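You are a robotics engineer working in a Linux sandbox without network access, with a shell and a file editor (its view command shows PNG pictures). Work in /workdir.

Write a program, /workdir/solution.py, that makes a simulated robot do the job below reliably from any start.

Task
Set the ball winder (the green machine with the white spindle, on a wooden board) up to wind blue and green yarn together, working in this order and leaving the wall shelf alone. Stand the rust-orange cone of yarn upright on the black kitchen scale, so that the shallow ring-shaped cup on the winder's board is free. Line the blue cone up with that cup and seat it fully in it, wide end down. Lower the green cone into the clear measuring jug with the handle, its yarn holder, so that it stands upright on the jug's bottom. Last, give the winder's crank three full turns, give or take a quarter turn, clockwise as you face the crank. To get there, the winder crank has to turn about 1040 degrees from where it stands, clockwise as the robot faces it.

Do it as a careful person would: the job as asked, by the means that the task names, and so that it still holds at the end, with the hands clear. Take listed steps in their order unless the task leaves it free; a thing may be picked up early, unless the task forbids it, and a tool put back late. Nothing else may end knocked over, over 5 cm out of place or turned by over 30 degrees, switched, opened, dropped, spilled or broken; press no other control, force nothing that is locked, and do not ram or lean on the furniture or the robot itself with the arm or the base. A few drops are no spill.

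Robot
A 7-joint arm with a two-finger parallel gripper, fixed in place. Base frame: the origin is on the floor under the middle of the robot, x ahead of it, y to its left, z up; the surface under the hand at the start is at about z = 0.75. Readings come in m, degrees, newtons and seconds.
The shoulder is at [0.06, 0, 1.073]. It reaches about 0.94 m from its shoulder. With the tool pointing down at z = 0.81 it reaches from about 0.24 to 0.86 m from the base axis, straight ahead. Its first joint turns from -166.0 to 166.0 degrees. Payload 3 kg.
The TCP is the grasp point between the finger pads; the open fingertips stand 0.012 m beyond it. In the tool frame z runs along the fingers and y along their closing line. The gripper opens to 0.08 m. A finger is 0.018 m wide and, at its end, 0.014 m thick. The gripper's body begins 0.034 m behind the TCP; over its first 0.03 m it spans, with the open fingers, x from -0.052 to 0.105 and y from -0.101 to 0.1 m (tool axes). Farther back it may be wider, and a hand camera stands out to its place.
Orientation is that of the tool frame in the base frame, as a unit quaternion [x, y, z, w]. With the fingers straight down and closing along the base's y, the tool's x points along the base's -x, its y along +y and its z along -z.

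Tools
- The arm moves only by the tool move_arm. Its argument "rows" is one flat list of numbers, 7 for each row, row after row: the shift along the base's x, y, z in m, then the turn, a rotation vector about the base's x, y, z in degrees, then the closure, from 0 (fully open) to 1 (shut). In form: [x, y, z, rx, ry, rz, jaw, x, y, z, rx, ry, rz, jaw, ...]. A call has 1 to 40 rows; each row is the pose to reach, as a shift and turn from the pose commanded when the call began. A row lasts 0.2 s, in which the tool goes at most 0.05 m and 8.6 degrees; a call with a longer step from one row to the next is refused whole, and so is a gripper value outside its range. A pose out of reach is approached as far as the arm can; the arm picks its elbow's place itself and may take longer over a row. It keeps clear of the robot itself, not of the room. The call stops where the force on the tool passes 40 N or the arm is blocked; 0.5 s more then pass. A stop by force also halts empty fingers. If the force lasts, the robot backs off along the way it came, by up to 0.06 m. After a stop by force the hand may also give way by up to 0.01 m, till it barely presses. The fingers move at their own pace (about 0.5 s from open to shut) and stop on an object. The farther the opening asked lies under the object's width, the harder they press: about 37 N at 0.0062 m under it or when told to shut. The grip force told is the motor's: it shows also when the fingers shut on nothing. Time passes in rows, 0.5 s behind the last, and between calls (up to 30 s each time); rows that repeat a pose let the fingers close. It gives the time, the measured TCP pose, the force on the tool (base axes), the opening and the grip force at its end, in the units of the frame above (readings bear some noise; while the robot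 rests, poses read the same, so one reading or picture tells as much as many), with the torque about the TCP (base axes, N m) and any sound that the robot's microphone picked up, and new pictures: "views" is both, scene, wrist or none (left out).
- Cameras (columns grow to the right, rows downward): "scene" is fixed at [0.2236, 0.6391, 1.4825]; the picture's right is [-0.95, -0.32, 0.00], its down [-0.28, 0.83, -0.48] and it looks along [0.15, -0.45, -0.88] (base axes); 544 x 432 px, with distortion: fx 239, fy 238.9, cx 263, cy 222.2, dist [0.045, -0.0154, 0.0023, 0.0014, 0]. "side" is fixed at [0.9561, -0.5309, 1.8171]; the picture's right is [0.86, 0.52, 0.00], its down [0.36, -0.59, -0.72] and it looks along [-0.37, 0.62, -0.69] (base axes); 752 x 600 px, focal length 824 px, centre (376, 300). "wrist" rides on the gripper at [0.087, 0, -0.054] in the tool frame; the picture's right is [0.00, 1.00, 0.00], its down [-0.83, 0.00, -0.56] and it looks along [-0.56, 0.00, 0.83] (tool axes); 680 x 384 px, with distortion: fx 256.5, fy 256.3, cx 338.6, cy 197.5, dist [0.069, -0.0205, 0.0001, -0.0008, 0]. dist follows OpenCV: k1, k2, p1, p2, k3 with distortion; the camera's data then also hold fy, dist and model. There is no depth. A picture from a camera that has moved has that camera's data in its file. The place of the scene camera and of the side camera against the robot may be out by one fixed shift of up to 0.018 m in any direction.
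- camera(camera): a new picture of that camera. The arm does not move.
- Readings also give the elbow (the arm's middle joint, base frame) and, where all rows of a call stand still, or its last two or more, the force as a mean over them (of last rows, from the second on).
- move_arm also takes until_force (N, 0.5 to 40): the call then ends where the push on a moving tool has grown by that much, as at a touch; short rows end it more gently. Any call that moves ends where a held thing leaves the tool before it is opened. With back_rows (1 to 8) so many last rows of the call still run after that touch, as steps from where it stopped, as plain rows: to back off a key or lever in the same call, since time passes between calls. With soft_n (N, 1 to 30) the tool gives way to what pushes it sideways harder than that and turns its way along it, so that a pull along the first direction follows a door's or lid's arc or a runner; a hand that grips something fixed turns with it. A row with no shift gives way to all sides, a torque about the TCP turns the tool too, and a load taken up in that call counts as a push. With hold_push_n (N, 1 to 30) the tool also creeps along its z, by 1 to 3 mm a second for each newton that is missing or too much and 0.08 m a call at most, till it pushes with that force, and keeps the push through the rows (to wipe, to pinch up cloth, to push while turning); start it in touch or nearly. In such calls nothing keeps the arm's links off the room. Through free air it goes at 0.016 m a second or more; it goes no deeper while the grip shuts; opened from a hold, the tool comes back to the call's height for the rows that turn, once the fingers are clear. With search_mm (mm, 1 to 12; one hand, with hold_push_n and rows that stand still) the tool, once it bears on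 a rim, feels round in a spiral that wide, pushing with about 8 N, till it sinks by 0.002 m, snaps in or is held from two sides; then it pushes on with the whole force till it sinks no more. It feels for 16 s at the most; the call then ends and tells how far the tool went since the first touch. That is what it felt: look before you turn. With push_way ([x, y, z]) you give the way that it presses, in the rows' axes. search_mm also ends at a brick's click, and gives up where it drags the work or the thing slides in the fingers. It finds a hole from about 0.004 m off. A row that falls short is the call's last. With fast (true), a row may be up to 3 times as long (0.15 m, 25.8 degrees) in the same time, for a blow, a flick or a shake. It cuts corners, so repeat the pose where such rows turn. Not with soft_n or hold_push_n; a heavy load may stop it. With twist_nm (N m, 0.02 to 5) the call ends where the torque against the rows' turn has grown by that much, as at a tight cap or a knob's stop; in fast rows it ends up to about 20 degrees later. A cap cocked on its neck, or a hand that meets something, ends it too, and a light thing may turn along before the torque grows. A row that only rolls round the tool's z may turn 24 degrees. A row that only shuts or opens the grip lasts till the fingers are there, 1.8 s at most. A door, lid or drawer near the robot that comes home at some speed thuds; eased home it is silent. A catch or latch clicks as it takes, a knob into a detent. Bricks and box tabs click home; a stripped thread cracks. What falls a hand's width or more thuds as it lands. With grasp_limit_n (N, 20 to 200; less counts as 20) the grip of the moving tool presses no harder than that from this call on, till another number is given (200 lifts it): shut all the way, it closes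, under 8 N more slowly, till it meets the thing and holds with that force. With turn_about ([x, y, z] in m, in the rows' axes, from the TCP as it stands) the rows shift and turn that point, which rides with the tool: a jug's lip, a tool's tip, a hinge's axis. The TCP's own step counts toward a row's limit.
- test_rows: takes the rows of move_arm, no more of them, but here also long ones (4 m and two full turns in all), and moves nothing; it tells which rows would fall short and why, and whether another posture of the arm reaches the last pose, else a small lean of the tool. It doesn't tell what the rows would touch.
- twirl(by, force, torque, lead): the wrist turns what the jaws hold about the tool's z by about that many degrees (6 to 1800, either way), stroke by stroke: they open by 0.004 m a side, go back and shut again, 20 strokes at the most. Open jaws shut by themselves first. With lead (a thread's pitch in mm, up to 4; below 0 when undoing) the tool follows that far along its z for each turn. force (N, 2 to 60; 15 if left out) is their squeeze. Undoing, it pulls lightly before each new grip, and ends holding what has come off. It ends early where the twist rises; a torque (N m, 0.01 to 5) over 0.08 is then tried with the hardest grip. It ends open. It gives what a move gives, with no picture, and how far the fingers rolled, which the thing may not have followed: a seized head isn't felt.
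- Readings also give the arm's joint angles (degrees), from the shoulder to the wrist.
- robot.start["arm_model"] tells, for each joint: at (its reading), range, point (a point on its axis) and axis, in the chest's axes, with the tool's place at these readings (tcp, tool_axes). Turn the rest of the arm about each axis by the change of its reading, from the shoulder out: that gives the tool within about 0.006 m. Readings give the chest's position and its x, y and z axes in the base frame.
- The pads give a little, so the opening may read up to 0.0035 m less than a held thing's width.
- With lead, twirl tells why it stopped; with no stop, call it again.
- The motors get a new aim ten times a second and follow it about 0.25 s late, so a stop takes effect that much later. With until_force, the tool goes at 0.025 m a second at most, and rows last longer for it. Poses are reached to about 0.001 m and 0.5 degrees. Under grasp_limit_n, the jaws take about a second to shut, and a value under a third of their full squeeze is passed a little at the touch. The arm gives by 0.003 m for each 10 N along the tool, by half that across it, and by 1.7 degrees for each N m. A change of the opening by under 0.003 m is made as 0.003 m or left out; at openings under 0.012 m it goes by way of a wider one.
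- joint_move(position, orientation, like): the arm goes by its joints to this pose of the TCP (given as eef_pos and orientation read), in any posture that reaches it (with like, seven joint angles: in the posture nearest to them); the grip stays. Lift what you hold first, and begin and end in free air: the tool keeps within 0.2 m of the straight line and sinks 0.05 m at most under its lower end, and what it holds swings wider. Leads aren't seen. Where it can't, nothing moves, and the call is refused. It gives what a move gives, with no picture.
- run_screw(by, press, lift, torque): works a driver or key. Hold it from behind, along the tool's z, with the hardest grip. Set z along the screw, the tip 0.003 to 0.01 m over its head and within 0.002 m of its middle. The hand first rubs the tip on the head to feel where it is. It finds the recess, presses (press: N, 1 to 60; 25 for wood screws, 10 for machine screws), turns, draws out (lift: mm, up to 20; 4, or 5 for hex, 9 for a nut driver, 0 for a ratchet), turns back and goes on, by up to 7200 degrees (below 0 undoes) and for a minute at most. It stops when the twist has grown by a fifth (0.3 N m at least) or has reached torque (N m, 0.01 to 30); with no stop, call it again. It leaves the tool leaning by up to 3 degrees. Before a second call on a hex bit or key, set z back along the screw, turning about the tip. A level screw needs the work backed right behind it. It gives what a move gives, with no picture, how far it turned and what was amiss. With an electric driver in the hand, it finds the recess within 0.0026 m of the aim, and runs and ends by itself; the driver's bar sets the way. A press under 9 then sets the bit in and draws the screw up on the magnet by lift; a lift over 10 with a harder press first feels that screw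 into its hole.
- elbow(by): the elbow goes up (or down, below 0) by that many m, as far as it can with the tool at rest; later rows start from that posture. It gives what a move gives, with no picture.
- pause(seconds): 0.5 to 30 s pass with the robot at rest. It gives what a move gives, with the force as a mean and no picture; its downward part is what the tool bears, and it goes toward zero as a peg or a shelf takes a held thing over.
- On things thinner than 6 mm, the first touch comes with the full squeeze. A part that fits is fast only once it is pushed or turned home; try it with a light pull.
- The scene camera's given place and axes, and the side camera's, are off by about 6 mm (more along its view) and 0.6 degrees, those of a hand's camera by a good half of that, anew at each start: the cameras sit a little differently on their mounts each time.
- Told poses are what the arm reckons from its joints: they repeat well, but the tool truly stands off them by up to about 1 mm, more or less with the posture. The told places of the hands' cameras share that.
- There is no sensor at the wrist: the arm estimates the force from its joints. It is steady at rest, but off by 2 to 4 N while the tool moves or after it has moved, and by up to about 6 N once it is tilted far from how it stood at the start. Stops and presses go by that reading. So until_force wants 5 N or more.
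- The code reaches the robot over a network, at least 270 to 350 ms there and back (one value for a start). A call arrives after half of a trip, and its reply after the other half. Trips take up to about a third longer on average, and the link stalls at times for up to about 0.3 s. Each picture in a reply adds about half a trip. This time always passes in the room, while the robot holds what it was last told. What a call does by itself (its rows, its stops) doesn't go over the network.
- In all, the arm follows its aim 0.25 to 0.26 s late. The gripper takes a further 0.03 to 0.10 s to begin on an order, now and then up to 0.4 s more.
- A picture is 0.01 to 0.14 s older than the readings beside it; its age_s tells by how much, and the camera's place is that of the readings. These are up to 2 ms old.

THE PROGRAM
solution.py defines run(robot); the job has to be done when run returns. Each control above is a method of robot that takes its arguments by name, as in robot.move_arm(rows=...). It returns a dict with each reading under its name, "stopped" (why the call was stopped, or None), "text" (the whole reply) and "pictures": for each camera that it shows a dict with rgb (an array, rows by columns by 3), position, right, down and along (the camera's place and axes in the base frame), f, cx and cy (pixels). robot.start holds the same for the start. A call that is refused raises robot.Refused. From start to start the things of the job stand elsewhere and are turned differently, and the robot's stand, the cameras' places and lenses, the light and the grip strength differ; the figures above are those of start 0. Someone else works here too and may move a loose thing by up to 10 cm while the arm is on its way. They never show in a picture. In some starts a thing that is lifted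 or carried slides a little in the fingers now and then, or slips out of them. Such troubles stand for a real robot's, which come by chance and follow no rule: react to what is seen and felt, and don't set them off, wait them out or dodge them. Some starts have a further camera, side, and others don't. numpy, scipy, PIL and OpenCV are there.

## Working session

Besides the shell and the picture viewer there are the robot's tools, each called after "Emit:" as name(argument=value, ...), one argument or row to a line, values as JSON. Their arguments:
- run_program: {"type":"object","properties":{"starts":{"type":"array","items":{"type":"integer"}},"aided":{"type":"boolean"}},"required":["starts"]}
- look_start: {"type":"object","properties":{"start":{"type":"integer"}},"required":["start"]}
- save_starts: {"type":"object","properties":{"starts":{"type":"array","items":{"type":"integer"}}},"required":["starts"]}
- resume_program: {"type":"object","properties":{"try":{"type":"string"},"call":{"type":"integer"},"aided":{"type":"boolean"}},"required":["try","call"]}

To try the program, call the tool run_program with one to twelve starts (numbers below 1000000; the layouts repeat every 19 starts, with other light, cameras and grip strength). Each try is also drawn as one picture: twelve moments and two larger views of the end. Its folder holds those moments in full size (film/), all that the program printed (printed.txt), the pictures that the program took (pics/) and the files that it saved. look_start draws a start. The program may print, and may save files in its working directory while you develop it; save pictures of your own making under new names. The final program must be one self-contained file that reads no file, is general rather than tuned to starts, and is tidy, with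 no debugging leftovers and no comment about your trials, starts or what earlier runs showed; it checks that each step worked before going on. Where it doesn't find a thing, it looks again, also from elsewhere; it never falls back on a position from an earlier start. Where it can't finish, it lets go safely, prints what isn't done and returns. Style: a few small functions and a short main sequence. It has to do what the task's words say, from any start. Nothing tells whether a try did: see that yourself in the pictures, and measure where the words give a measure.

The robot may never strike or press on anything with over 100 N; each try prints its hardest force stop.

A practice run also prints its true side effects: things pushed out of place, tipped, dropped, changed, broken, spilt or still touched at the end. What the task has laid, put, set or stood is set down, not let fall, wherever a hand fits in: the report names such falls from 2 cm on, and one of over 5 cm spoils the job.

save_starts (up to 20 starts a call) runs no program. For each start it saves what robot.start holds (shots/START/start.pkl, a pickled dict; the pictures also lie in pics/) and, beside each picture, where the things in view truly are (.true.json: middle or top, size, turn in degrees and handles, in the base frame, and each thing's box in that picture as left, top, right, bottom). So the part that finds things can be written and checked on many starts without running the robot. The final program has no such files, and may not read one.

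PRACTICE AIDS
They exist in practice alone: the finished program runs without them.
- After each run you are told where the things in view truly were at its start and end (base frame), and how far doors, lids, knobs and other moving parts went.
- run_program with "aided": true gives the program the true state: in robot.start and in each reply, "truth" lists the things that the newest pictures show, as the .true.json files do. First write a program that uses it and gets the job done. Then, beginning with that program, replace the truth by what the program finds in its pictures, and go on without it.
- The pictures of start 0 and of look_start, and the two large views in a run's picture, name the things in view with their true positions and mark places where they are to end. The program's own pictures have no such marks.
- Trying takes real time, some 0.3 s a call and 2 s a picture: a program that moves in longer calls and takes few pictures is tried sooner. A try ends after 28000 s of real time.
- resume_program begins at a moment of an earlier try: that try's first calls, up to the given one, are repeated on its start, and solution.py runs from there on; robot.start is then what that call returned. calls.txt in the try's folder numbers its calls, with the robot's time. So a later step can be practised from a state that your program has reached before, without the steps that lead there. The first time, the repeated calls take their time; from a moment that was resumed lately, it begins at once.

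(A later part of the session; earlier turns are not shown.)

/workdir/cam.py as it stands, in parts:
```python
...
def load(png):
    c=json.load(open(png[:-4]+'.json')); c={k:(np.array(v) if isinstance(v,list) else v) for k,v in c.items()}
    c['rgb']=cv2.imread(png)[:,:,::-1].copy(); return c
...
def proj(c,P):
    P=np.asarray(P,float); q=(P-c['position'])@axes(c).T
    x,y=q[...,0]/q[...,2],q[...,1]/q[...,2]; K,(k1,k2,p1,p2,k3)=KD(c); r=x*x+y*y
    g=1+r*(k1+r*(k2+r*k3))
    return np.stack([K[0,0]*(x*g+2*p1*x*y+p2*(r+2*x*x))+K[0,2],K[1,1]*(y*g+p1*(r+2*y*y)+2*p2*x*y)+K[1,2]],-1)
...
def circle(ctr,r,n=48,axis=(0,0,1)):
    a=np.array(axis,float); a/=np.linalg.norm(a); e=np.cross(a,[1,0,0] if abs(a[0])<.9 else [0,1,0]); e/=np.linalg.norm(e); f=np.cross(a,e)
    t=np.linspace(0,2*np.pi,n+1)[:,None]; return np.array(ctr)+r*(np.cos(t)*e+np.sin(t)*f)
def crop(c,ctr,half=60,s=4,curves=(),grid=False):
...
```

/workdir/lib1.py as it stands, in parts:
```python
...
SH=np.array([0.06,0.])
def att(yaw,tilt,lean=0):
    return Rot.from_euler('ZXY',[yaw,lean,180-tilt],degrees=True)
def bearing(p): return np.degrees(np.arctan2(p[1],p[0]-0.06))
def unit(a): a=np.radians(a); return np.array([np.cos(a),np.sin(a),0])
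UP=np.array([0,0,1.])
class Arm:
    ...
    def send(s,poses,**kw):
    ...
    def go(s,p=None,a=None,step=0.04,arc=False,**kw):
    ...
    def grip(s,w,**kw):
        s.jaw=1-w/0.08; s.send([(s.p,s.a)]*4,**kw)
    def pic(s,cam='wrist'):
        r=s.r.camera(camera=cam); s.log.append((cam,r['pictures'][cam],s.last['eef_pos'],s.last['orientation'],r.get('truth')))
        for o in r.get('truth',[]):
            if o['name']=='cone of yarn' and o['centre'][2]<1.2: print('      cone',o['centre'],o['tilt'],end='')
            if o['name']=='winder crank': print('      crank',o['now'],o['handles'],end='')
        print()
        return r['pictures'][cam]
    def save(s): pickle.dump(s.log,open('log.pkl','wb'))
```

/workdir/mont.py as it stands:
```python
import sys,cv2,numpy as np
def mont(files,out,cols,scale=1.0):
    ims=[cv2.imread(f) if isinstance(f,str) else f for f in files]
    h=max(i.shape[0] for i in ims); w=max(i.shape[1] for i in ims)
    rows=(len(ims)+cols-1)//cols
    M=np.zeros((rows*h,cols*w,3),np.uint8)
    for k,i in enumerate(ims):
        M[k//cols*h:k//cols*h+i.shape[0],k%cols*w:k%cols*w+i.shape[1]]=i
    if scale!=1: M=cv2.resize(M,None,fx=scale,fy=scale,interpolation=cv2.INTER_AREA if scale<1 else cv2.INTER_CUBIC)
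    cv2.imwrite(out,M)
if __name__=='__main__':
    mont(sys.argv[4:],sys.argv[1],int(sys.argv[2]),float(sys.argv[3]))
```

Emit:
resume_program(
  try="runs/003_start17",
  call=33,
  aided=true,
)

```text
start 17: the program ran to its end; ended at 65 s after 8 calls; force stops 0; side effects: cone blue was dropped, not set down; picture: runs/004_start17/film.png
truly, at the start (base frame, m): cone of yarn middle [0.717, 0.605, 0.825], turned -45.0 degrees; kitchen scale pan top [0.196, 0.875, 0.768], turned -45.0 degrees; cone of yarn middle [0.218, 0.39, 0.809], turned 8.0 degrees; cone cup of the ball winder top [0.717, 0.605, 0.766], turned -45.0 degrees; cone of yarn middle [0.292, 0.518, 0.809], turned -88.0 degrees; dye jug top [0.089, 0.539, 0.754], turned 34.0 degrees; winder crank middle [0.548, 0.408, 0.83], turned to 40.0 degrees (shut 0.0, open 360.0); measuring jug middle [0.101, 0.547, 0.822], turned 34.0 degrees
truly, at the end (base frame, m): cone of yarn middle [0.196, 0.876, 0.827], turned -6.0 degrees; kitchen scale pan top [0.196, 0.875, 0.768], turned -45.0 degrees; cone of yarn middle [0.424, 0.365, 0.779], turned -24.0 degrees; cone cup of the ball winder top [0.717, 0.605, 0.766], turned -45.0 degrees; cone of yarn middle [0.292, 0.518, 0.809], turned -88.0 degrees; dye jug top [0.089, 0.539, 0.754], turned 34.0 degrees; winder crank middle [0.548, 0.408, 0.83], turned to 40.0 degrees (shut 0.0, open 360.0); counter key middle [0.439, 0.492, 0.807], slid to -0.0 (shut 0.0, open 0.005); number wheel middle [0.421, 0.506, 0.777], turned to -0.0 degrees (shut 0.0, open 360.0); row counter middle [0.427, 0.505, 0.775], turned -46.0 degrees; winder spindle middle [0.611, 0.499, 0.838], turned to 200.0 degrees (shut 0.0, open 360.0);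 weaving comb middle [0.53, 0.615, 0.755], turned -45.0 degrees; index card middle [0.279, 0.661, 0.75], turned -45.0 degrees; measuring jug middle [0.101, 0.547, 0.822], turned 34.0 degrees; stirring stick middle [0.578, 0.645, 1.235], turned -45.0 degrees; rubber stamp middle [0.502, 0.729, 0.789], turned -45.0 degrees
truly, parts that move: winder crank turns from 0 (shut) to 360 (open) degrees: 40 at the start, 40 to 40 on the way, 40 at the end; counter key slides from 0 (shut) to 5 (open) mm: -0 at the start, -0 to -0 on the way, -0 at the end; number wheel turns from 0 (shut) to 360 (open) degrees: -0 at the start, -0 to -0 on the way, -0 at the end; kitchen scale tare button slides from 0 (shut) to 2 (open) mm: -0 at the start, -0 to -0 on the way, -0 at the end; winder spindle turns from 0 (shut) to 360 (open) degrees: 200 at the start, 200 to 200 on the way, 200 at the end; yellow weft row slides from 0 (shut) to 90 (open) mm: 60 at the start, 60 to 60 on the way, 60 at the end; carder feed roller turns from 0 (shut) to 360 (open) degrees: 0 at the start, 0 to 0 on the way, 0 at the end
t57.8 [0.218 0.39  0.992] [158. -45.   0.] err [-0.8 -0.2 -0.2] 0.2 None F [-4.1, 1.0, -1.7] w 0.0538 33.3 q [94, -7, -10, 142, -48, 69, -46]
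      cone [0.196, 0.876, 0.827] 0      cone [0.218, 0.389, 0.959] 1      cone [0.292, 0.518, 0.809] 0      crank 40.0 [[0.543, 0.396, 0.837]]
t59.9 [0.274 0.411 0.994] [166. -45.   0.] err [-0.2 -0.5  0.1] 0.2 None F [-3.0, -0.4, -0.2] w 0.0538 33.1 q [90, -6, -13, 141, -56, 61, -53]
      cone [0.196, 0.876, 0.827] 0      cone [0.274, 0.41, 0.961] 0      cone [0.292, 0.518, 0.809] 0      crank 40.0 [[0.543, 0.396, 0.837]]
t61.9 [0.33  0.432 0.996] [174. -45.   0.] err [-0.8  0.   0.1] 0.5 None F [-4.2, 0.9, 0.3] w 0.0538 33.2 q [85, -3, -17, 139, -64, 50, -60]
      cone [0.196, 0.876, 0.827] 0      cone [0.329, 0.431, 0.963] 1      cone [0.292, 0.518, 0.809] 0      crank 40.0 [[0.543, 0.396, 0.837]]
t64.2 [0.386 0.453 0.997] [182. -45.   0.] err [-0.1 -0.2  0.3] 0.3 stopped in row 3: the held thing left the tool; the commanded pose is now the measured one F [-2.5, -0.2, 1.1] w 0.0 23.1 q [80, 2, -20, 134, -69, 39, -68]
clock: 64.2
eef_pos: [0.3858, 0.4524, 0.9975]
orientation: [0.924, 0.022, 0.383, -0.009]
wrist_force: [-2.5, -0.2, 1.1]
wrist_torque: [0.01, -0.18, 0.25]
gripper_width: 0.0
grip_force: 23.1
joint angles: [80.1, 2.1, -19.8, 133.9, -69.1, 39.1, -67.7]
elbow: [0.103, 0.0829, 1.3859]
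joints allow a turn about the tool's z of: [180.0, -140.0]
chest position: [-0.0001, 0.0001, 1.0729]
chest axes: [[1.0, 0.0, 0.0], [0.0, 1.0, 0.0], [0.0, 0.0, 1.0]]
heard: thud
stopped in row 3: the held thing left the tool; the commanded pose is now the measured one
      cone [0.196, 0.876, 0.827] 0      cone [0.424, 0.365, 0.779] 96      cone [0.292, 0.518, 0.809] 0      crank 40.0 [[0.543, 0.396, 0.837]]
```

```bash
cd /workdir; cat lib1.py > solution.py; cat >> solution.py <<'E'
def run(robot):
    a=Arm(robot)
    T={}
    for o in robot.start['truth']: T.setdefault(o['name'],[]).append(o)
    c=T['winder crank'][0]; piv=np.array(c['pivot']); y=np.degrees(np.arctan2(c['axis'][1],c['axis'][0])); U=unit(y); V=unit(y+90)
    R=0.038
    def H(phi): 
        f=np.radians(phi); return piv-0.064*U+R*(np.cos(f)*UP-np.sin(f)*V)+0.003*UP
    A=(y,20,12)
    a.go(H(40)+0.2*UP,A,arc=True); a.grip(0.04)
    a.go(H(40)+0.04*UP); a.pic(); a.go(H(40),until_force=8); a.grip(0,grasp_limit_n=20); a.pic(); a.pic('side')
    for k in range(12):
        ph=40+30*k
        if not a.send([(H(ph+d),np.array(A,float)) for d in (10,20,30,30)],until_force=25): break
        a.pic()
        if k in(4,5): a.pic('side')
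    a.grip(0.04); a.go(a.p+0.1*UP); a.pic()
    a.save()
E
```

```text
(no output)
```

Emit:
run_program(
  starts=[10],
  aided=true,
)

```text
start 10: the program ran to its end; ended at 30 s after 20 calls; force stops 1, the hardest at 40 N; side effects: none; picture: runs/005_start10/film.png
truly, at the start (base frame, m): cone of yarn middle [0.885, -0.28, 0.825], turned -90.0 degrees; kitchen scale pan top [0.708, 0.28, 0.768], turned -90.0 degrees; cone of yarn middle [0.347, -0.055, 0.809], turned 167.0 degrees; cone cup of the ball winder top [0.885, -0.28, 0.766], turned -90.0 degrees; cone of yarn middle [0.376, 0.044, 0.809], turned 91.0 degrees; dye jug top [0.358, 0.262, 0.754], turned -99.0 degrees; winder crank middle [0.626, -0.299, 0.83], turned to 40.0 degrees (shut 0.0, open 360.0); measuring jug middle [0.356, 0.248, 0.822], turned -99.0 degrees; kitchen scale tare button middle [0.604, 0.225, 0.769], slid to -0.0 (shut 0.0, open 0.002); index card middle [0.615, 0.07, 0.75], turned -90.0 degrees; counter key middle [0.6, -0.168, 0.807], slid to -0.0 (shut 0.0, open 0.005); kitchen scale middle [0.69, 0.28, 0.759], turned -90.0 degrees; number wheel middle [0.596, -0.146, 0.777], turned to -0.0 degrees (shut 0.0, open 360.0); ink pad middle [0.76, 0.08, 0.758], turned -90.0 degrees; row counter middle [0.6, -0.15, 0.775], turned -90.0 degrees; sponge middle [0.37, 0.39, 0.766]
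truly, at the end (base frame, m): cone of yarn middle [0.885, -0.28, 0.825], turned -90.0 degrees; kitchen scale pan top [0.708, 0.28, 0.768], turned -90.0 degrees; cone of yarn middle [0.347, -0.055, 0.809], turned 167.0 degrees; cone cup of the ball winder top [0.885, -0.28, 0.766], turned -90.0 degrees; cone of yarn middle [0.376, 0.044, 0.809], turned 91.0 degrees; dye jug top [0.358, 0.262, 0.754], turned -99.0 degrees; winder crank middle [0.626, -0.285, 0.779], turned to 170.7 degrees (shut 0.0, open 360.0); winder spindle middle [0.735, -0.28, 0.838], turned to 853.3 degrees (shut 0.0, open 360.0); counter key middle [0.6, -0.168, 0.807], slid to -0.0 (shut 0.0, open 0.005); row counter middle [0.6, -0.15, 0.775], turned -90.0 degrees; number wheel middle [0.596, -0.146, 0.777], turned to -0.0 degrees (shut 0.0, open 360.0); weaving comb middle [0.76, -0.14, 0.755], turned -90.0 degrees; lap loom middle [0.76, -0.51, 0.767], turned -90.0 degrees; yellow weft row middle [0.772, -0.51, 0.781], slid to 0.06 (shut 0.0, open 0.09); rubber stamp middle [0.82, -0.04, 0.789], turned -90.0 degrees; index card middle [0.615, 0.07, 0.75], turned -90.0 degrees
truly, parts that move: winder crank turns from 0 (shut) to 360 (open) degrees: 40 at the start, 40 to 170.7 on the way, 170.7 at the end; kitchen scale tare button slides from 0 (shut) to 2 (open) mm: -0 at the start, -0 to -0 on the way, -0 at the end; counter key slides from 0 (shut) to 5 (open) mm: -0 at the start, -0 to -0 on the way, -0 at the end; number wheel turns from 0 (shut) to 360 (open) degrees: -0 at the start, -0 to -0 on the way, -0 at the end; winder spindle turns from 0 (shut) to 360 (open) degrees: 200 at the start, 200 to 853.6 on the way, 853.3 at the end; yellow weft row slides from 0 (shut) to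 90 (open) mm: 60 at the start, 60 to 60 on the way, 60 at the end
t16.6 [ 0.61  -0.316  0.824] [ 0. 20. 12.] err [0.4 1.4 1.1] 0.2 None F [-0.4, 4.9, 0.7] w 0.0157 18.1 q [-15, 35, -18, 111, 57, 36, -74]
      cone [0.885, -0.28, 0.825] 0      cone [0.347, -0.055, 0.809] 0      cone [0.376, 0.044, 0.809] 0      crank 66.6 [[0.614, -0.315, 0.823]]
t19.0 [ 0.61  -0.317  0.804] [ 0. 20. 12.] err [0.3 0.6 1.3] 0.1 None F [0.5, 2.6, 2.8] w 0.0157 17.4 q [-16, 37, -16, 110, 58, 35, -76]
      cone [0.885, -0.28, 0.825] 0      cone [0.347, -0.055, 0.809] 0      cone [0.376, 0.044, 0.809] 0      crank 92.0 [[0.614, -0.318, 0.807]]
t21.4 [ 0.61  -0.309  0.787] [ 0. 20. 12.] err [ 0.4 -3.6  1.8] 0.2 None F [2.4, -3.6, 0.2] w 0.0157 18.5 q [-17, 39, -15, 110, 60, 34, -78]
      cone [0.885, -0.28, 0.825] 0      cone [0.347, -0.055, 0.809] 0      cone [0.376, 0.044, 0.809] 0      crank 114.7 [[0.614, -0.315, 0.792]]
t23.8 [ 0.61  -0.293  0.775] [ 0. 20. 12.] err [ 0.2 -6.9 -4.7] 0.4 None F [11.1, -18.6, -10.4] w 0.0157 18.3 q [-17, 40, -14, 110, 62, 32, -78]
      cone [0.885, -0.28, 0.825] 0      cone [0.347, -0.055, 0.809] 0      cone [0.376, 0.044, 0.809] 0      crank 143.5 [[0.614, -0.303, 0.777]]
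t26.1 [ 0.61  -0.273  0.774] [ 0. 20. 12.] err [ -1.8 -11.6  -4.8] 0.6 stopped in row 4: the force on the tool passed its limit at 40 N (the readings are from after the stop); the commanded pose is now the measured one F [0.8, 4.0, -2.6] w 0.0157 17.3 q [-16, 40, -13, 112, 63, 30, -80]
clock: 26.1
eef_pos: [0.6082, -0.285, 0.7688]
orientation: [0.016, 0.98, 0.098, 0.172]
wrist_force: [0.8, 4.0, -2.6]
wrist_torque: [-0.03, -0.13, -0.16]
gripper_width: 0.0157
grip_force: 17.3
joint angles: [-15.9, 39.6, -12.6, 112.3, 63.4, 29.5, -79.5]
elbow: [0.3079, -0.0892, 1.265]
joints allow a turn about the tool's z of: [200.0, -210.0]
chest position: [0.0, 0.0003, 1.073]
chest axes: [[1.0, 0.0001, 0.0], [-0.0001, 1.0, -0.0001], [0.0, 0.0001, 1.0]]
stops so far: 1, the hardest at 40 N
stopped in row 4: the force on the tool passed its limit at 40 N (the readings are from after the stop); the commanded pose is now the measured one
t27.8 [ 0.608 -0.285  0.769] [ 0. 20. 12.] err [-0.1 -2.   2.6] 0.5 None F [-0.1, 2.4, 4.4] w 0.0392 0.0 q [-16, 39, -12, 112, 64, 30, -80]
t29.4 [ 0.608 -0.285  0.869] [ 0. 20. 12.] err [-0.7 -1.3  0.4] 0.3 None F [0.2, 0.4, -1.8] w 0.0398 0.1 q [-12, 27, -18, 117, 53, 35, -69]
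      cone [0.885, -0.28, 0.825] 0      cone [0.347, -0.055, 0.809] 0      cone [0.376, 0.044, 0.809] 0      crank 170.7 [[0.614, -0.286, 0.771]]
```

```bash
cd /workdir; cat lib1.py > solution.py; cat >> solution.py <<'E'
def run(robot):
    a=Arm(robot)
    T={}
    for o in robot.start['truth']: T.setdefault(o['name'],[]).append(o)
    c=T['winder crank'][0]; piv=np.array(c['pivot']); y=np.degrees(np.arctan2(c['axis'][1],c['axis'][0])); U=unit(y); V=unit(y+90)
    R=0.038; r=0.008; D=45
    def pose(phi,mid):
        f=np.radians(phi); rock=(phi-mid)/D*8
        A=np.array([y,20,13+rock])
        s=-r*np.radians(phi-mid-rock)*np.clip(2*np.sin(np.radians(mid+13*0)),-1,1)
        along=np.cos(np.radians(A[2]))*UP-np.sin(np.radians(A[2]))*V
        return piv-0.064*U+R*(np.cos(f)*UP-np.sin(f)*V)+(0.003+s)*along,A
    p,A=pose(40,40+D/2)
    a.go(p+0.2*UP,A,arc=True); a.grip(0.03)
    a.go(p+0.04*UP); a.go(p,until_force=8)
    for k in range(17):
        ph=40+D*k
        a.jaw=1-0.0135/0.08
        if not a.send([pose(ph+d,ph+D/2) for d in np.array([0,0,.25,.5,.75,1,1])*D],until_force=25): break
        print('   want',ph+D,end=''); r_=robot.camera(camera='scene') if 0 else None
        a.jaw=1-0.026/0.08
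        a.send([(a.p,a.a),pose(ph+D,ph+1.5*D),pose(ph+D,ph+1.5*D)])
        a.pic()
        if k in(2,3): a.pic('side')
    a.grip(0.04); a.go(a.p+0.1*UP); a.pic()
    a.save()
E
cat > show.sh <<'E'
#!/bin/bash
grep -vE "^(clock|eef_pos|orientation|wrist_|gripper_w|grip_f|joint|elbow|chest)" $1/printed.txt | sed -E 's/ +cone \[[^]]*\] [0-9]+//g' | cut -c1-${2:-170}
E
chmod +x show.sh
```

```text
(no output)
```

Emit:
run_program(
  starts=[10],
  aided=true,
)

```text
start 10: the program ran to its end; ended at 114 s after 60 calls; force stops 0; side effects: none; picture: runs/006_start10/film.png
truly, at the start (base frame, m): cone of yarn middle [0.885, -0.28, 0.825], turned -90.0 degrees; kitchen scale pan top [0.708, 0.28, 0.768], turned -90.0 degrees; cone of yarn middle [0.347, -0.055, 0.809], turned 167.0 degrees; cone cup of the ball winder top [0.885, -0.28, 0.766], turned -90.0 degrees; cone of yarn middle [0.376, 0.044, 0.809], turned 91.0 degrees; dye jug top [0.358, 0.262, 0.754], turned -99.0 degrees; winder crank middle [0.626, -0.299, 0.83], turned to 40.0 degrees (shut 0.0, open 360.0); measuring jug middle [0.356, 0.248, 0.822], turned -99.0 degrees; kitchen scale tare button middle [0.604, 0.225, 0.769], slid to -0.0 (shut 0.0, open 0.002); index card middle [0.615, 0.07, 0.75], turned -90.0 degrees; counter key middle [0.6, -0.168, 0.807], slid to -0.0 (shut 0.0, open 0.005); kitchen scale middle [0.69, 0.28, 0.759], turned -90.0 degrees; number wheel middle [0.596, -0.146, 0.777], turned to -0.0 degrees (shut 0.0, open 360.0); ink pad middle [0.76, 0.08, 0.758], turned -90.0 degrees; row counter middle [0.6, -0.15, 0.775], turned -90.0 degrees; sponge middle [0.37, 0.39, 0.766]
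truly, at the end (base frame, m): cone of yarn middle [0.885, -0.28, 0.825], turned -90.0 degrees; kitchen scale pan top [0.708, 0.28, 0.768], turned -90.0 degrees; cone of yarn middle [0.347, -0.055, 0.809], turned 167.0 degrees; cone of yarn middle [0.376, 0.044, 0.809], turned 91.0 degrees; dye jug top [0.358, 0.262, 0.754], turned -99.0 degrees; winder crank middle [0.626, -0.309, 0.81], turned to 805.3 degrees (shut 0.0, open 360.0); winder spindle middle [0.735, -0.28, 0.838], turned to 4026.4 degrees (shut 0.0, open 360.0); counter key middle [0.6, -0.168, 0.807], slid to -0.0 (shut 0.0, open 0.005); row counter middle [0.6, -0.15, 0.775], turned -90.0 degrees; lap loom middle [0.76, -0.51, 0.767], turned -90.0 degrees; weaving comb middle [0.76, -0.14, 0.755], turned -90.0 degrees; yellow weft row middle [0.772, -0.51, 0.781], slid to 0.06 (shut 0.0, open 0.09); rubber stamp middle [0.82, -0.04, 0.789], turned -90.0 degrees; pen pot middle [0.95, -0.15, 0.799], turned -90.0 degrees; stirring stick middle [0.815, -0.153, 1.235], turned -90.0 degrees; index card middle [0.615, 0.07, 0.75], turned -90.0 degrees
truly, parts that move: winder crank turns from 0 (shut) to 360 (open) degrees: 40 at the start, 40 to 805.3 on the way, 805.3 at the end; kitchen scale tare button slides from 0 (shut) to 2 (open) mm: -0 at the start, -0 to -0 on the way, -0 at the end; counter key slides from 0 (shut) to 5 (open) mm: -0 at the start, -0 to -0 on the way, -0 at the end; number wheel turns from 0 (shut) to 360 (open) degrees: -0 at the start, -0 to -0 on the way, -0 at the end; winder spindle turns from 0 (shut) to 360 (open) degrees: 200 at the start, 200 to 4026.4 on the way, 4026.4 at the end; yellow weft row slides from 0 (shut) to 90 (open) mm: 60 at the start, 60 to 60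 on the way, 60 at the end
[-19, 32, -7, 117, 58, 32, -72]
   want 625t85.7 [ 0.61  -0.242  0.805] [ 0. 20.  9.] err [-0.1  0.   0.2] 0.3 None F [0.4, -0.2, -1.8] w 0.0255 0.0 q [-16, 32, -7, 120, 58, 22, -73]
      cone [0.885, -0.28, 0.825] 0      cone [0.347, -0.055, 0.809] 0      cone [0.376, 0.044, 0.809] 0      crank 624.1 [[0.614, -0.242, 0.804]]
t89.2 [ 0.61  -0.253  0.838] [ 0. 20. 17.] err [-0.4  1.3 -0.2] 0.4 None F [-1.8, 2.2, -3.4] w 0.0157 18.8 q [-19, 29, -9, 118, 55, 35, -70]
   want 670t91.3 [ 0.61  -0.251  0.833] [ 0. 20.  9.] err [-0.  -0.3 -0.2] 0.3 None F [0.1, 0.1, -0.3] w 0.0255 0.1 q [-16, 28, -9, 120, 54, 25, -70]
      cone [0.885, -0.28, 0.825] 0      cone [0.347, -0.055, 0.809] 0      cone [0.376, 0.044, 0.809] 0      crank 669.0 [[0.614, -0.25, 0.832]]
t95.6 [ 0.61  -0.278  0.851] [ 0. 20. 17.] err [-0.1  2.1  0.1] 0.3 None F [1.4, 6.0, -0.5] w 0.0157 20.2 q [-20, 29, -10, 116, 52, 38, -69]
   want 715t97.7 [ 0.61  -0.277  0.85 ] [ 0. 20.  9.] err [0.3 0.8 0.2] 0.4 None F [0.1, 0.5, 0.4] w 0.0255 0.0 q [-16, 28, -11, 118, 50, 29, -68]
      cone [0.885, -0.28, 0.825] 0      cone [0.347, -0.055, 0.809] 0      cone [0.376, 0.044, 0.809] 0      crank 713.7 [[0.614, -0.276, 0.846]]
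t101.3 [ 0.61  -0.305  0.838] [ 0. 20. 17.] err [0.3 0.7 0.7] 0.3 None F [2.0, 1.9, 0.4] w 0.0157 18.0 q [-23, 32, -10, 112, 52, 39, -70]
   want 760t103.0 [ 0.61  -0.305  0.843] [ 0. 20.  9.] err [ 0.3 -0.3 -0.2] 0.2 None F [-0.2, -0.9, -2.9] w 0.0258 0.1 q [-19, 31, -12, 115, 50, 30, -69]
      cone [0.885, -0.28, 0.825] 0      cone [0.347, -0.055, 0.809] 0      cone [0.376, 0.044, 0.809] 0      crank 760.2 [[0.614, -0.305, 0.837]]
t106.8 [ 0.61  -0.318  0.812] [ 0. 20. 17.] err [0.4 0.8 1.3] 0.3 None F [0.9, 2.0, 3.8] w 0.0157 18.2 q [-25, 36, -9, 109, 53, 39, -72]
   want 805t108.5 [ 0.61  -0.319  0.817] [ 0. 20.  9.] err [ 0.3  0.2 -0. ] 0.2 None F [0.2, 0.9, -2.9] w 0.0255 0.1 q [-21, 35, -10, 112, 52, 30, -72]
      cone [0.885, -0.28, 0.825] 0      cone [0.347, -0.055, 0.809] 0      cone [0.376, 0.044, 0.809] 0      crank 805.3 [[0.614, -0.318, 0.811]]
t111.0 [ 0.61  -0.319  0.817] [ 0. 20.  9.] err [ 0.3  0.1 -0. ] 0.2 None F [0.1, 0.9, -2.9] w 0.0395 0.0 q [-21, 35, -10, 112, 52, 30, -72]
t112.8 [ 0.61  -0.319  0.917] [ 0. 20.  9.] err [-0.2  0.3  0.3] 0.1 None F [1.1, 0.4, -1.3] w 0.0395 0.1 q [-18, 23, -15, 115, 42, 37, -62]
      cone [0.885, -0.28, 0.825] 0      cone [0.347, -0.055, 0.809] 0      cone [0.376, 0.044, 0.809] 0      crank 805.3 [[0.614, -0.318, 0.811]]
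```

```bash
cd /workdir; ./show.sh runs/006_start10 | sed -E 's/ q \[.*//' | paste - - - | sed -E 's/\[ ?0\.6[^]]*\] \[[^]]*\]//g' | cut -c1-220 | head -14; cat > t3.py <<'E'
from cam import *
from mont import mont
L=pickle.load(open('runs/006_start10/log.pkl','rb'))
ims=[crop(c,[0.61,-.28,0.85],100,3) for n,c,*_ in L if n=='side']
ims+=[cv2.resize(c['rgb'][:,150:534,::-1],(600,600)) for n,c,*_ in L if n=='wrist'][2:3]
mont(ims,'v/a.png',3,0.8)
E
python3 t3.py
```

```text
t3.8  err [-0.1 -0.3 -0. ] 0.2 None F [0.7, 0.0, -1.0] w 0.0801 0.0	t5.9  err [-0.1 -0.5 -0.2] 0.2 None F [0.7, 0.0, -1.0] w 0.0294 0.1	t7.9  err [-0.3 -0.  -0.6] 0.2 None F [-1.6, 1.8, -1.6] w 0.0294 0.0
t10.6  err [-0.2  0.2  0.2] 0.2 None F [-0.4, 0.6, -1.0] w 0.0294 0.1	t13.8  err [-0.1  0.3  1.3] 0.5 None F [-1.4, 3.6, 1.2] w 0.0157 18.6	   want 85t15.7  err [-0.   0.  -0.3] 0.2 None F [0.4, -0.2, -0.8] w 0.0258 0.0
      crank 85.3 [[0.614, -0.318, 0.811]]	t19.6  err [ 0.2 -0.4  2.6] 0.4 None F [-1.3, 1.3, 4.4] w 0.0157 18.3	   want 130t21.6  err [ 0.1 -0.3 -0.1] 0.3 None F [1.9, 1.0, -1.1] w 0.0255 0.0
      crank 127.7 [[0.614, -0.31, 0.785]]	t25.4  err [-0.4 -2.5  0.1] 0.1 None F [2.8, -2.7, -2.0] w 0.0157 18.2	   want 175t27.1  err [-0.4  0.1 -0.7] 0.1 None F [-1.0, 0.4, 0.2] w 0.0255 0.2
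      crank 169.1 [[0.614, -0.287, 0.771]]	      crank 169.1 [[0.614, -0.287, 0.771]]	t31.8  err [-0.2  0.2 -1.1] 0.1 None F [0.2, -0.7, -4.4] w 0.0157 21.1
   want 220t33.5  err [ 0.2 -0.3 -0.3] 0.1 None F [1.8, -0.3, -0.2] w 0.0258 0.1	      crank 218.4 [[0.614, -0.256, 0.778]]	      crank 218.4 [[0.614, -0.256, 0.778]]
t37.8  err [-0.2  1.1 -1. ] 0.4 None F [0.6, 2.2, -4.6] w 0.0157 18.1	   want 265t39.5  err [ 0.5  0.2 -0.5] 0.3 None F [-0.5, -0.7, 0.4] w 0.0255 0.2	      crank 264.3 [[0.614, -0.242, 0.804]]
t43.4  err [ 0.3  1.6 -1.2] 0.2 None F [2.0, 3.6, -2.9] w 0.0157 17.9	   want 310t45.5  err [ 0.2  0.4 -0.7] 0.3 None F [0.8, -0.9, -3.7] w 0.0255 0.0	      crank 308.3 [[0.614, -0.25, 0.832]]
t49.3  err [0.1 2.7 0.1] 0.4 None F [-0.7, 4.7, -0.8] w 0.0157 17.8	   want 355t51.4  err [-0.  -0.3 -0.5] 0.2 None F [-0.3, 1.5, -1.3] w 0.0255 0.2	      crank 352.4 [[0.614, -0.275, 0.846]]
t55.0  err [0.1 0.4 1.2] 0.4 None F [3.1, 2.4, 3.6] w 0.0157 19.0	   want 400t57.1  err [ 0.6  0.1 -0.4] 0.2 None F [1.0, -0.5, -1.8] w 0.0258 0.1	      crank 400.4 [[0.614, -0.305, 0.837]]
t60.8  err [0.6 0.8 0.8] 0.5 None F [1.4, 1.9, 1.9] w 0.0157 18.2	   want 445t62.5  err [ 0.2 -0.6  0.1] 0.3 None F [-0.1, 0.2, 0.4] w 0.0255 0.0	      crank 445.0 [[0.614, -0.318, 0.811]]
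t66.7  err [-0.   0.8  0.9] 0.2 None F [-0.2, 4.0, 4.6] w 0.0157 20.3	   want 490t68.8  err [-0.   0.3 -0.2] 0.3 None F [0.6, -0.4, -1.4] w 0.0255 0.0	      crank 490.3 [[0.614, -0.309, 0.783]]
t72.4  err [-0.3 -1.8  1. ] 0.2 None F [1.9, -4.5, -0.1] w 0.0157 20.6	   want 535t74.5  err [-0.1  0.2 -0.7] 0.1 None F [0.9, -0.1, -1.6] w 0.0255 0.0	      crank 530.8 [[0.614, -0.286, 0.77]]
t78.1  err [-0.3  0.  -1.5] 0.3 None F [1.5, -2.9, -5.3] w 0.0157 18.3	   want 580t80.3  err [ 0.1  0.3 -0.6] 0.2 None F [0.0, -0.3, -0.2] w 0.0258 0.0	      crank 577.8 [[0.614, -0.257, 0.778]]
```

View /workdir/v/a.png

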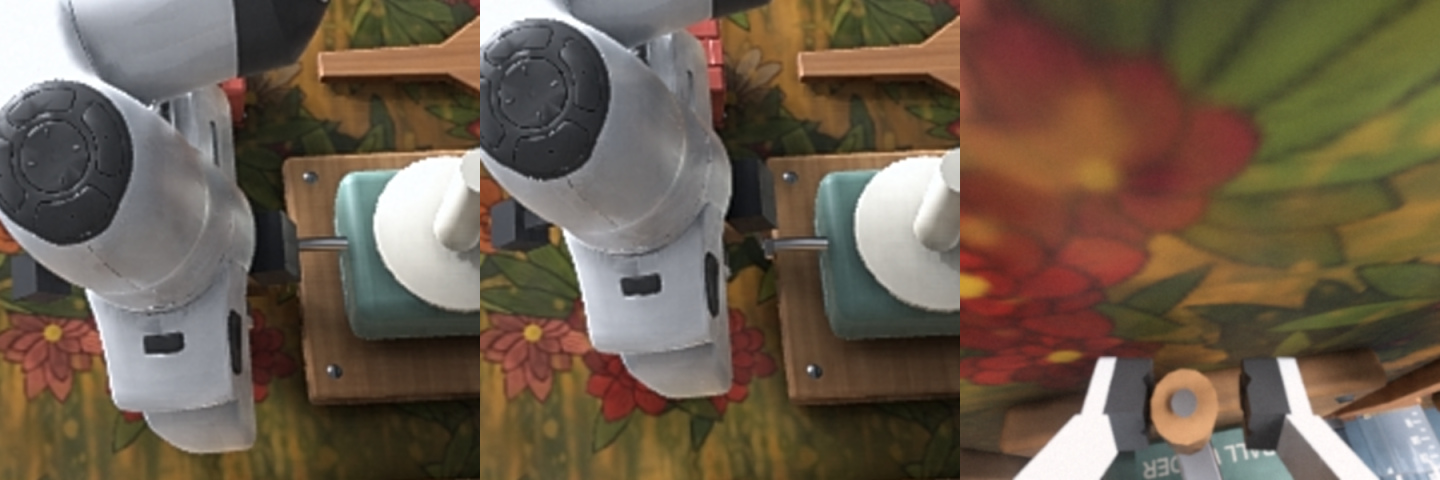

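```bash
cd /workdir; cat > t4.py <<'E'
from cam import *
from mont import mont
ims=[]
for i in (4,8,17,7,6,16):
    s=pickle.load(open(f'shots/{i}/start.pkl','rb')); c=s['pictures']['side']
    im=c['rgb'][:,:,::-1].copy(); u=proj(c,s['pictures']['scene']['position']); print(i,u)
    cv2.circle(im,tuple(int(x) for x in np.clip(u,-5000,5000)),15,(0,255,0),2); ims.append(im)
mont(ims,'v/a.png',3,0.6)
E
python3 t4.py
```

```text
4 [162.78188236 146.19759215]
8 [121.33116884  25.18312711]
17 [ 208.66415845 -162.44696275]
7 [ 76.47265828 352.81914371]
6 [273.38163294 269.91463097]
16 [626.85769978 -86.65199712]
```

View /workdir/v/a.png

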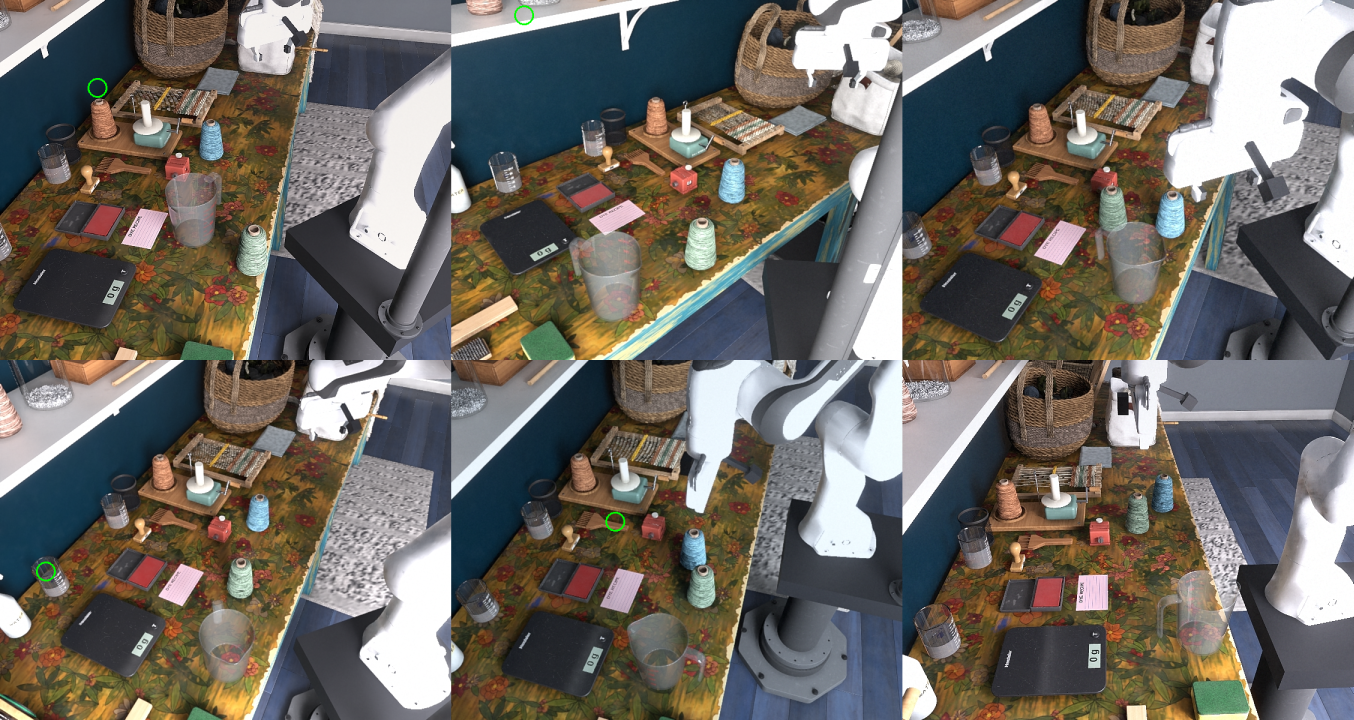

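```bash
cd /workdir; sed -i 's/print(L\[.text.\]); s.p,s.R=m,Rm; return False/s.p,s.R=m,Rm; e=Rm.as_euler("ZXY",degrees=True); s.a=np.array([s.a[0]+(e[0]-s.a[0]+180)%360-180,(180-e[2]+180)%360-180,e[1]]); return False/' lib1.py
cat lib1.py > solution.py; cat >> solution.py <<'E'
HAND=np.array([(x,y,z) for x in(-.025,.025) for y in np.linspace(-.1,.1,9) for z in(-.034,-.07,-.1)]+[(-.052,y,z) for y in(-.02,.02) for z in(-.034,-.07)]+[(x,y,-.04) for x in(.06,.105) for y in(-.02,.02)]+[(0,y,z) for y in(-.058,.058) for z in(.012,-.02)])
def clear(p,a,obst):
    P=p+att(*a).apply(HAND)
    return min(np.maximum(np.hypot(*(P[:,:2]-o[:2]).T)-r,P[:,2]-top).min() for o,r,top in obst)
def run(robot):
    a=Arm(robot); S={}
    def upd(truth):
        n=0
        for o in truth:
            k=o['name']
            if k=='cone of yarn':
                if o['centre'][2]>1.2: continue
                k=['rust','blue','green'][min(n,2)]; n+=1; p=np.array(o['centre'])-0.059*UP
            else: p=np.array(o.get('top',o.get('pivot',o.get('centre'))))
            if k in S and np.linalg.norm(S[k]-p)>0.004 and k not in('number wheel',): print('   CHANGE',k,S[k].round(3),'->',p.round(3),o.get('tilt'),'tcp',a.p.round(3))
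            S[k]=p
    def pic(tag,cam='wrist'):
        r=robot.camera(camera=cam); a.log.append((tag,r['pictures'][cam],a.last['eef_pos'],a.last['orientation'],r['truth'],a.last['gripper_width'])); upd(r['truth'])
    def over(t,h,yaw,tilt=-34,**kw):
        R=att(yaw,tilt); cam=t*[1,1,0]+[0,0,0.75+h]
        a.go(cam-R.apply([0.087,0,-0.054]),(yaw,tilt,0),arc=True)
    upd(robot.start['truth'])
    b0=bearing(a.p)
    for d in(-70,-35,0,35,70):
        b=np.clip(b0+d,-130,130); a.go([*(SH+0.36*unit(b)[:2]),1.15],(b,-12,0),arc=True); pic('survey')
    cup=S['cone cup of the ball winder']; piv=S['winder crank']; U=(cup-piv)*[1,1,0]; U/=np.linalg.norm(U); wy=np.degrees(np.arctan2(U[1],U[0]))
    over(S['dye jug'],0.38,bearing(S['dye jug']),-25); pic('jug')
    over(piv-0.12*U,0.3,wy,-10); pic('winder')
    b=bearing(cup); G=0.092
    a.go(piv-0.1*U+0.25*UP,(b+180,-34,0),arc=True); pic('winder2')
    def pick(k,yaw,tilt,G):
        for _ in range(3):
            p=S[k]; a.go(p+0.2*UP,(yaw,tilt,0),arc=True); pic('hover '+k)
            if np.linalg.norm(p-S[k])<0.004: break
        a.go(p+(G+0.04)*UP-0.04*np.tan(np.radians(tilt))*unit(yaw)); a.go(p+G*UP,until_force=12); pic('at '+k)
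        if np.linalg.norm(p-S[k])>0.004:
            a.go(p+0.2*UP); return pick(k,yaw,tilt,G)
        a.grip(0); pic('grip '+k)
    def place(k,tgt,G,w=0.08):
        pic('above '+k); print('   HELD',k,((S[k]+G*UP-a.p)*1000).round(), a.last['gripper_width'])
        if a.last['gripper_width']<0.01: a.grip(0.08); pic('lost '+k); pic('lost '+k,'scene'); return
        a.go(S[tgt]+(G+0.03)*UP,step=0.025); pic('low '+k)
        a.go(S[tgt]+(G-0.01)*UP,until_force=6); a.grip(w); a.go(a.p+0.1*UP-0.07*np.tan(np.radians(a.a[1]))*unit(a.a[0])); pic('done '+k)
    pick('rust',b+180,-45,G)
    pan=S['kitchen scale pan']
    a.go(a.p+0.05*UP,step=0.015) and a.go(cup-0.07*unit(b)+0.24*UP,step=0.02) and a.go(pan+0.24*UP-0.05*unit(bearing(pan)),(bearing(pan)+180,-45,0),arc=True,step=0.03)
    place('rust','kitchen scale pan',G)
    a.go(a.p*[1,1,0]+1.03*UP)
    a.go(cup-0.05*U+0.2*UP,(b+180,-45,0),arc=True); pic('cup')
    a.go(cup-0.25*unit(b)+0.27*UP)
    def obst(k): return [(S[c],0.036,0.87) for c in('blue','green') if c!=k]+[(S['dye jug'],0.09,0.895),(S['winder crank']+0.06*U,0.045,0.9),(S['winder crank']-0.06*U,0.04,0.85)]
    p=S['blue']; bb=bearing(p); r=np.hypot(*(p[:2]-SH))
    cand=[y for y in range(-60,181,15) if (y<=105 or r>0.52) and (abs(y)>=60 or r<0.55)]
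    y=max(cand,key=lambda y:min(clear(p+G*UP,(bb+y,-45,0),obst('blue')),0.04)-abs(y-90)*1e-4); print('yaw',y,r,clear(p+G*UP,(bb+y,-45,0),obst('blue')))
    pick('blue',bb+y,-45,G)
    a.go(a.p+0.16*UP,step=0.025) and a.go(cup-0.07*unit(b)+0.24*UP,(b+180,-45,0),arc=True,step=0.03)
    place('blue','cone cup of the ball winder',G)
    a.go(cup-0.25*unit(b)+0.27*UP)
    p=S['green']; bb=bearing(p)
    y=max(range(-60,181,15),key=lambda y:min(clear(p+0.11*UP,(bb+y,0,0),obst('green')),0.04)-abs(y)*1e-4)
    over(p,0.36,bb+y); pic('top green')
    pick('green',bb+y,0,0.11)
    jug=S['dye jug']
    a.go(a.p+0.165*UP,step=0.025) and a.go(jug+0.275*UP,(bearing(jug),0,0),arc=True,step=0.03)
    place('green','dye jug',0.11,0.065)
    jug=S['dye jug']; over(jug,0.36,bearing(jug)); pic('top jug')
    a.save()
E
```

```text
(no output)
```

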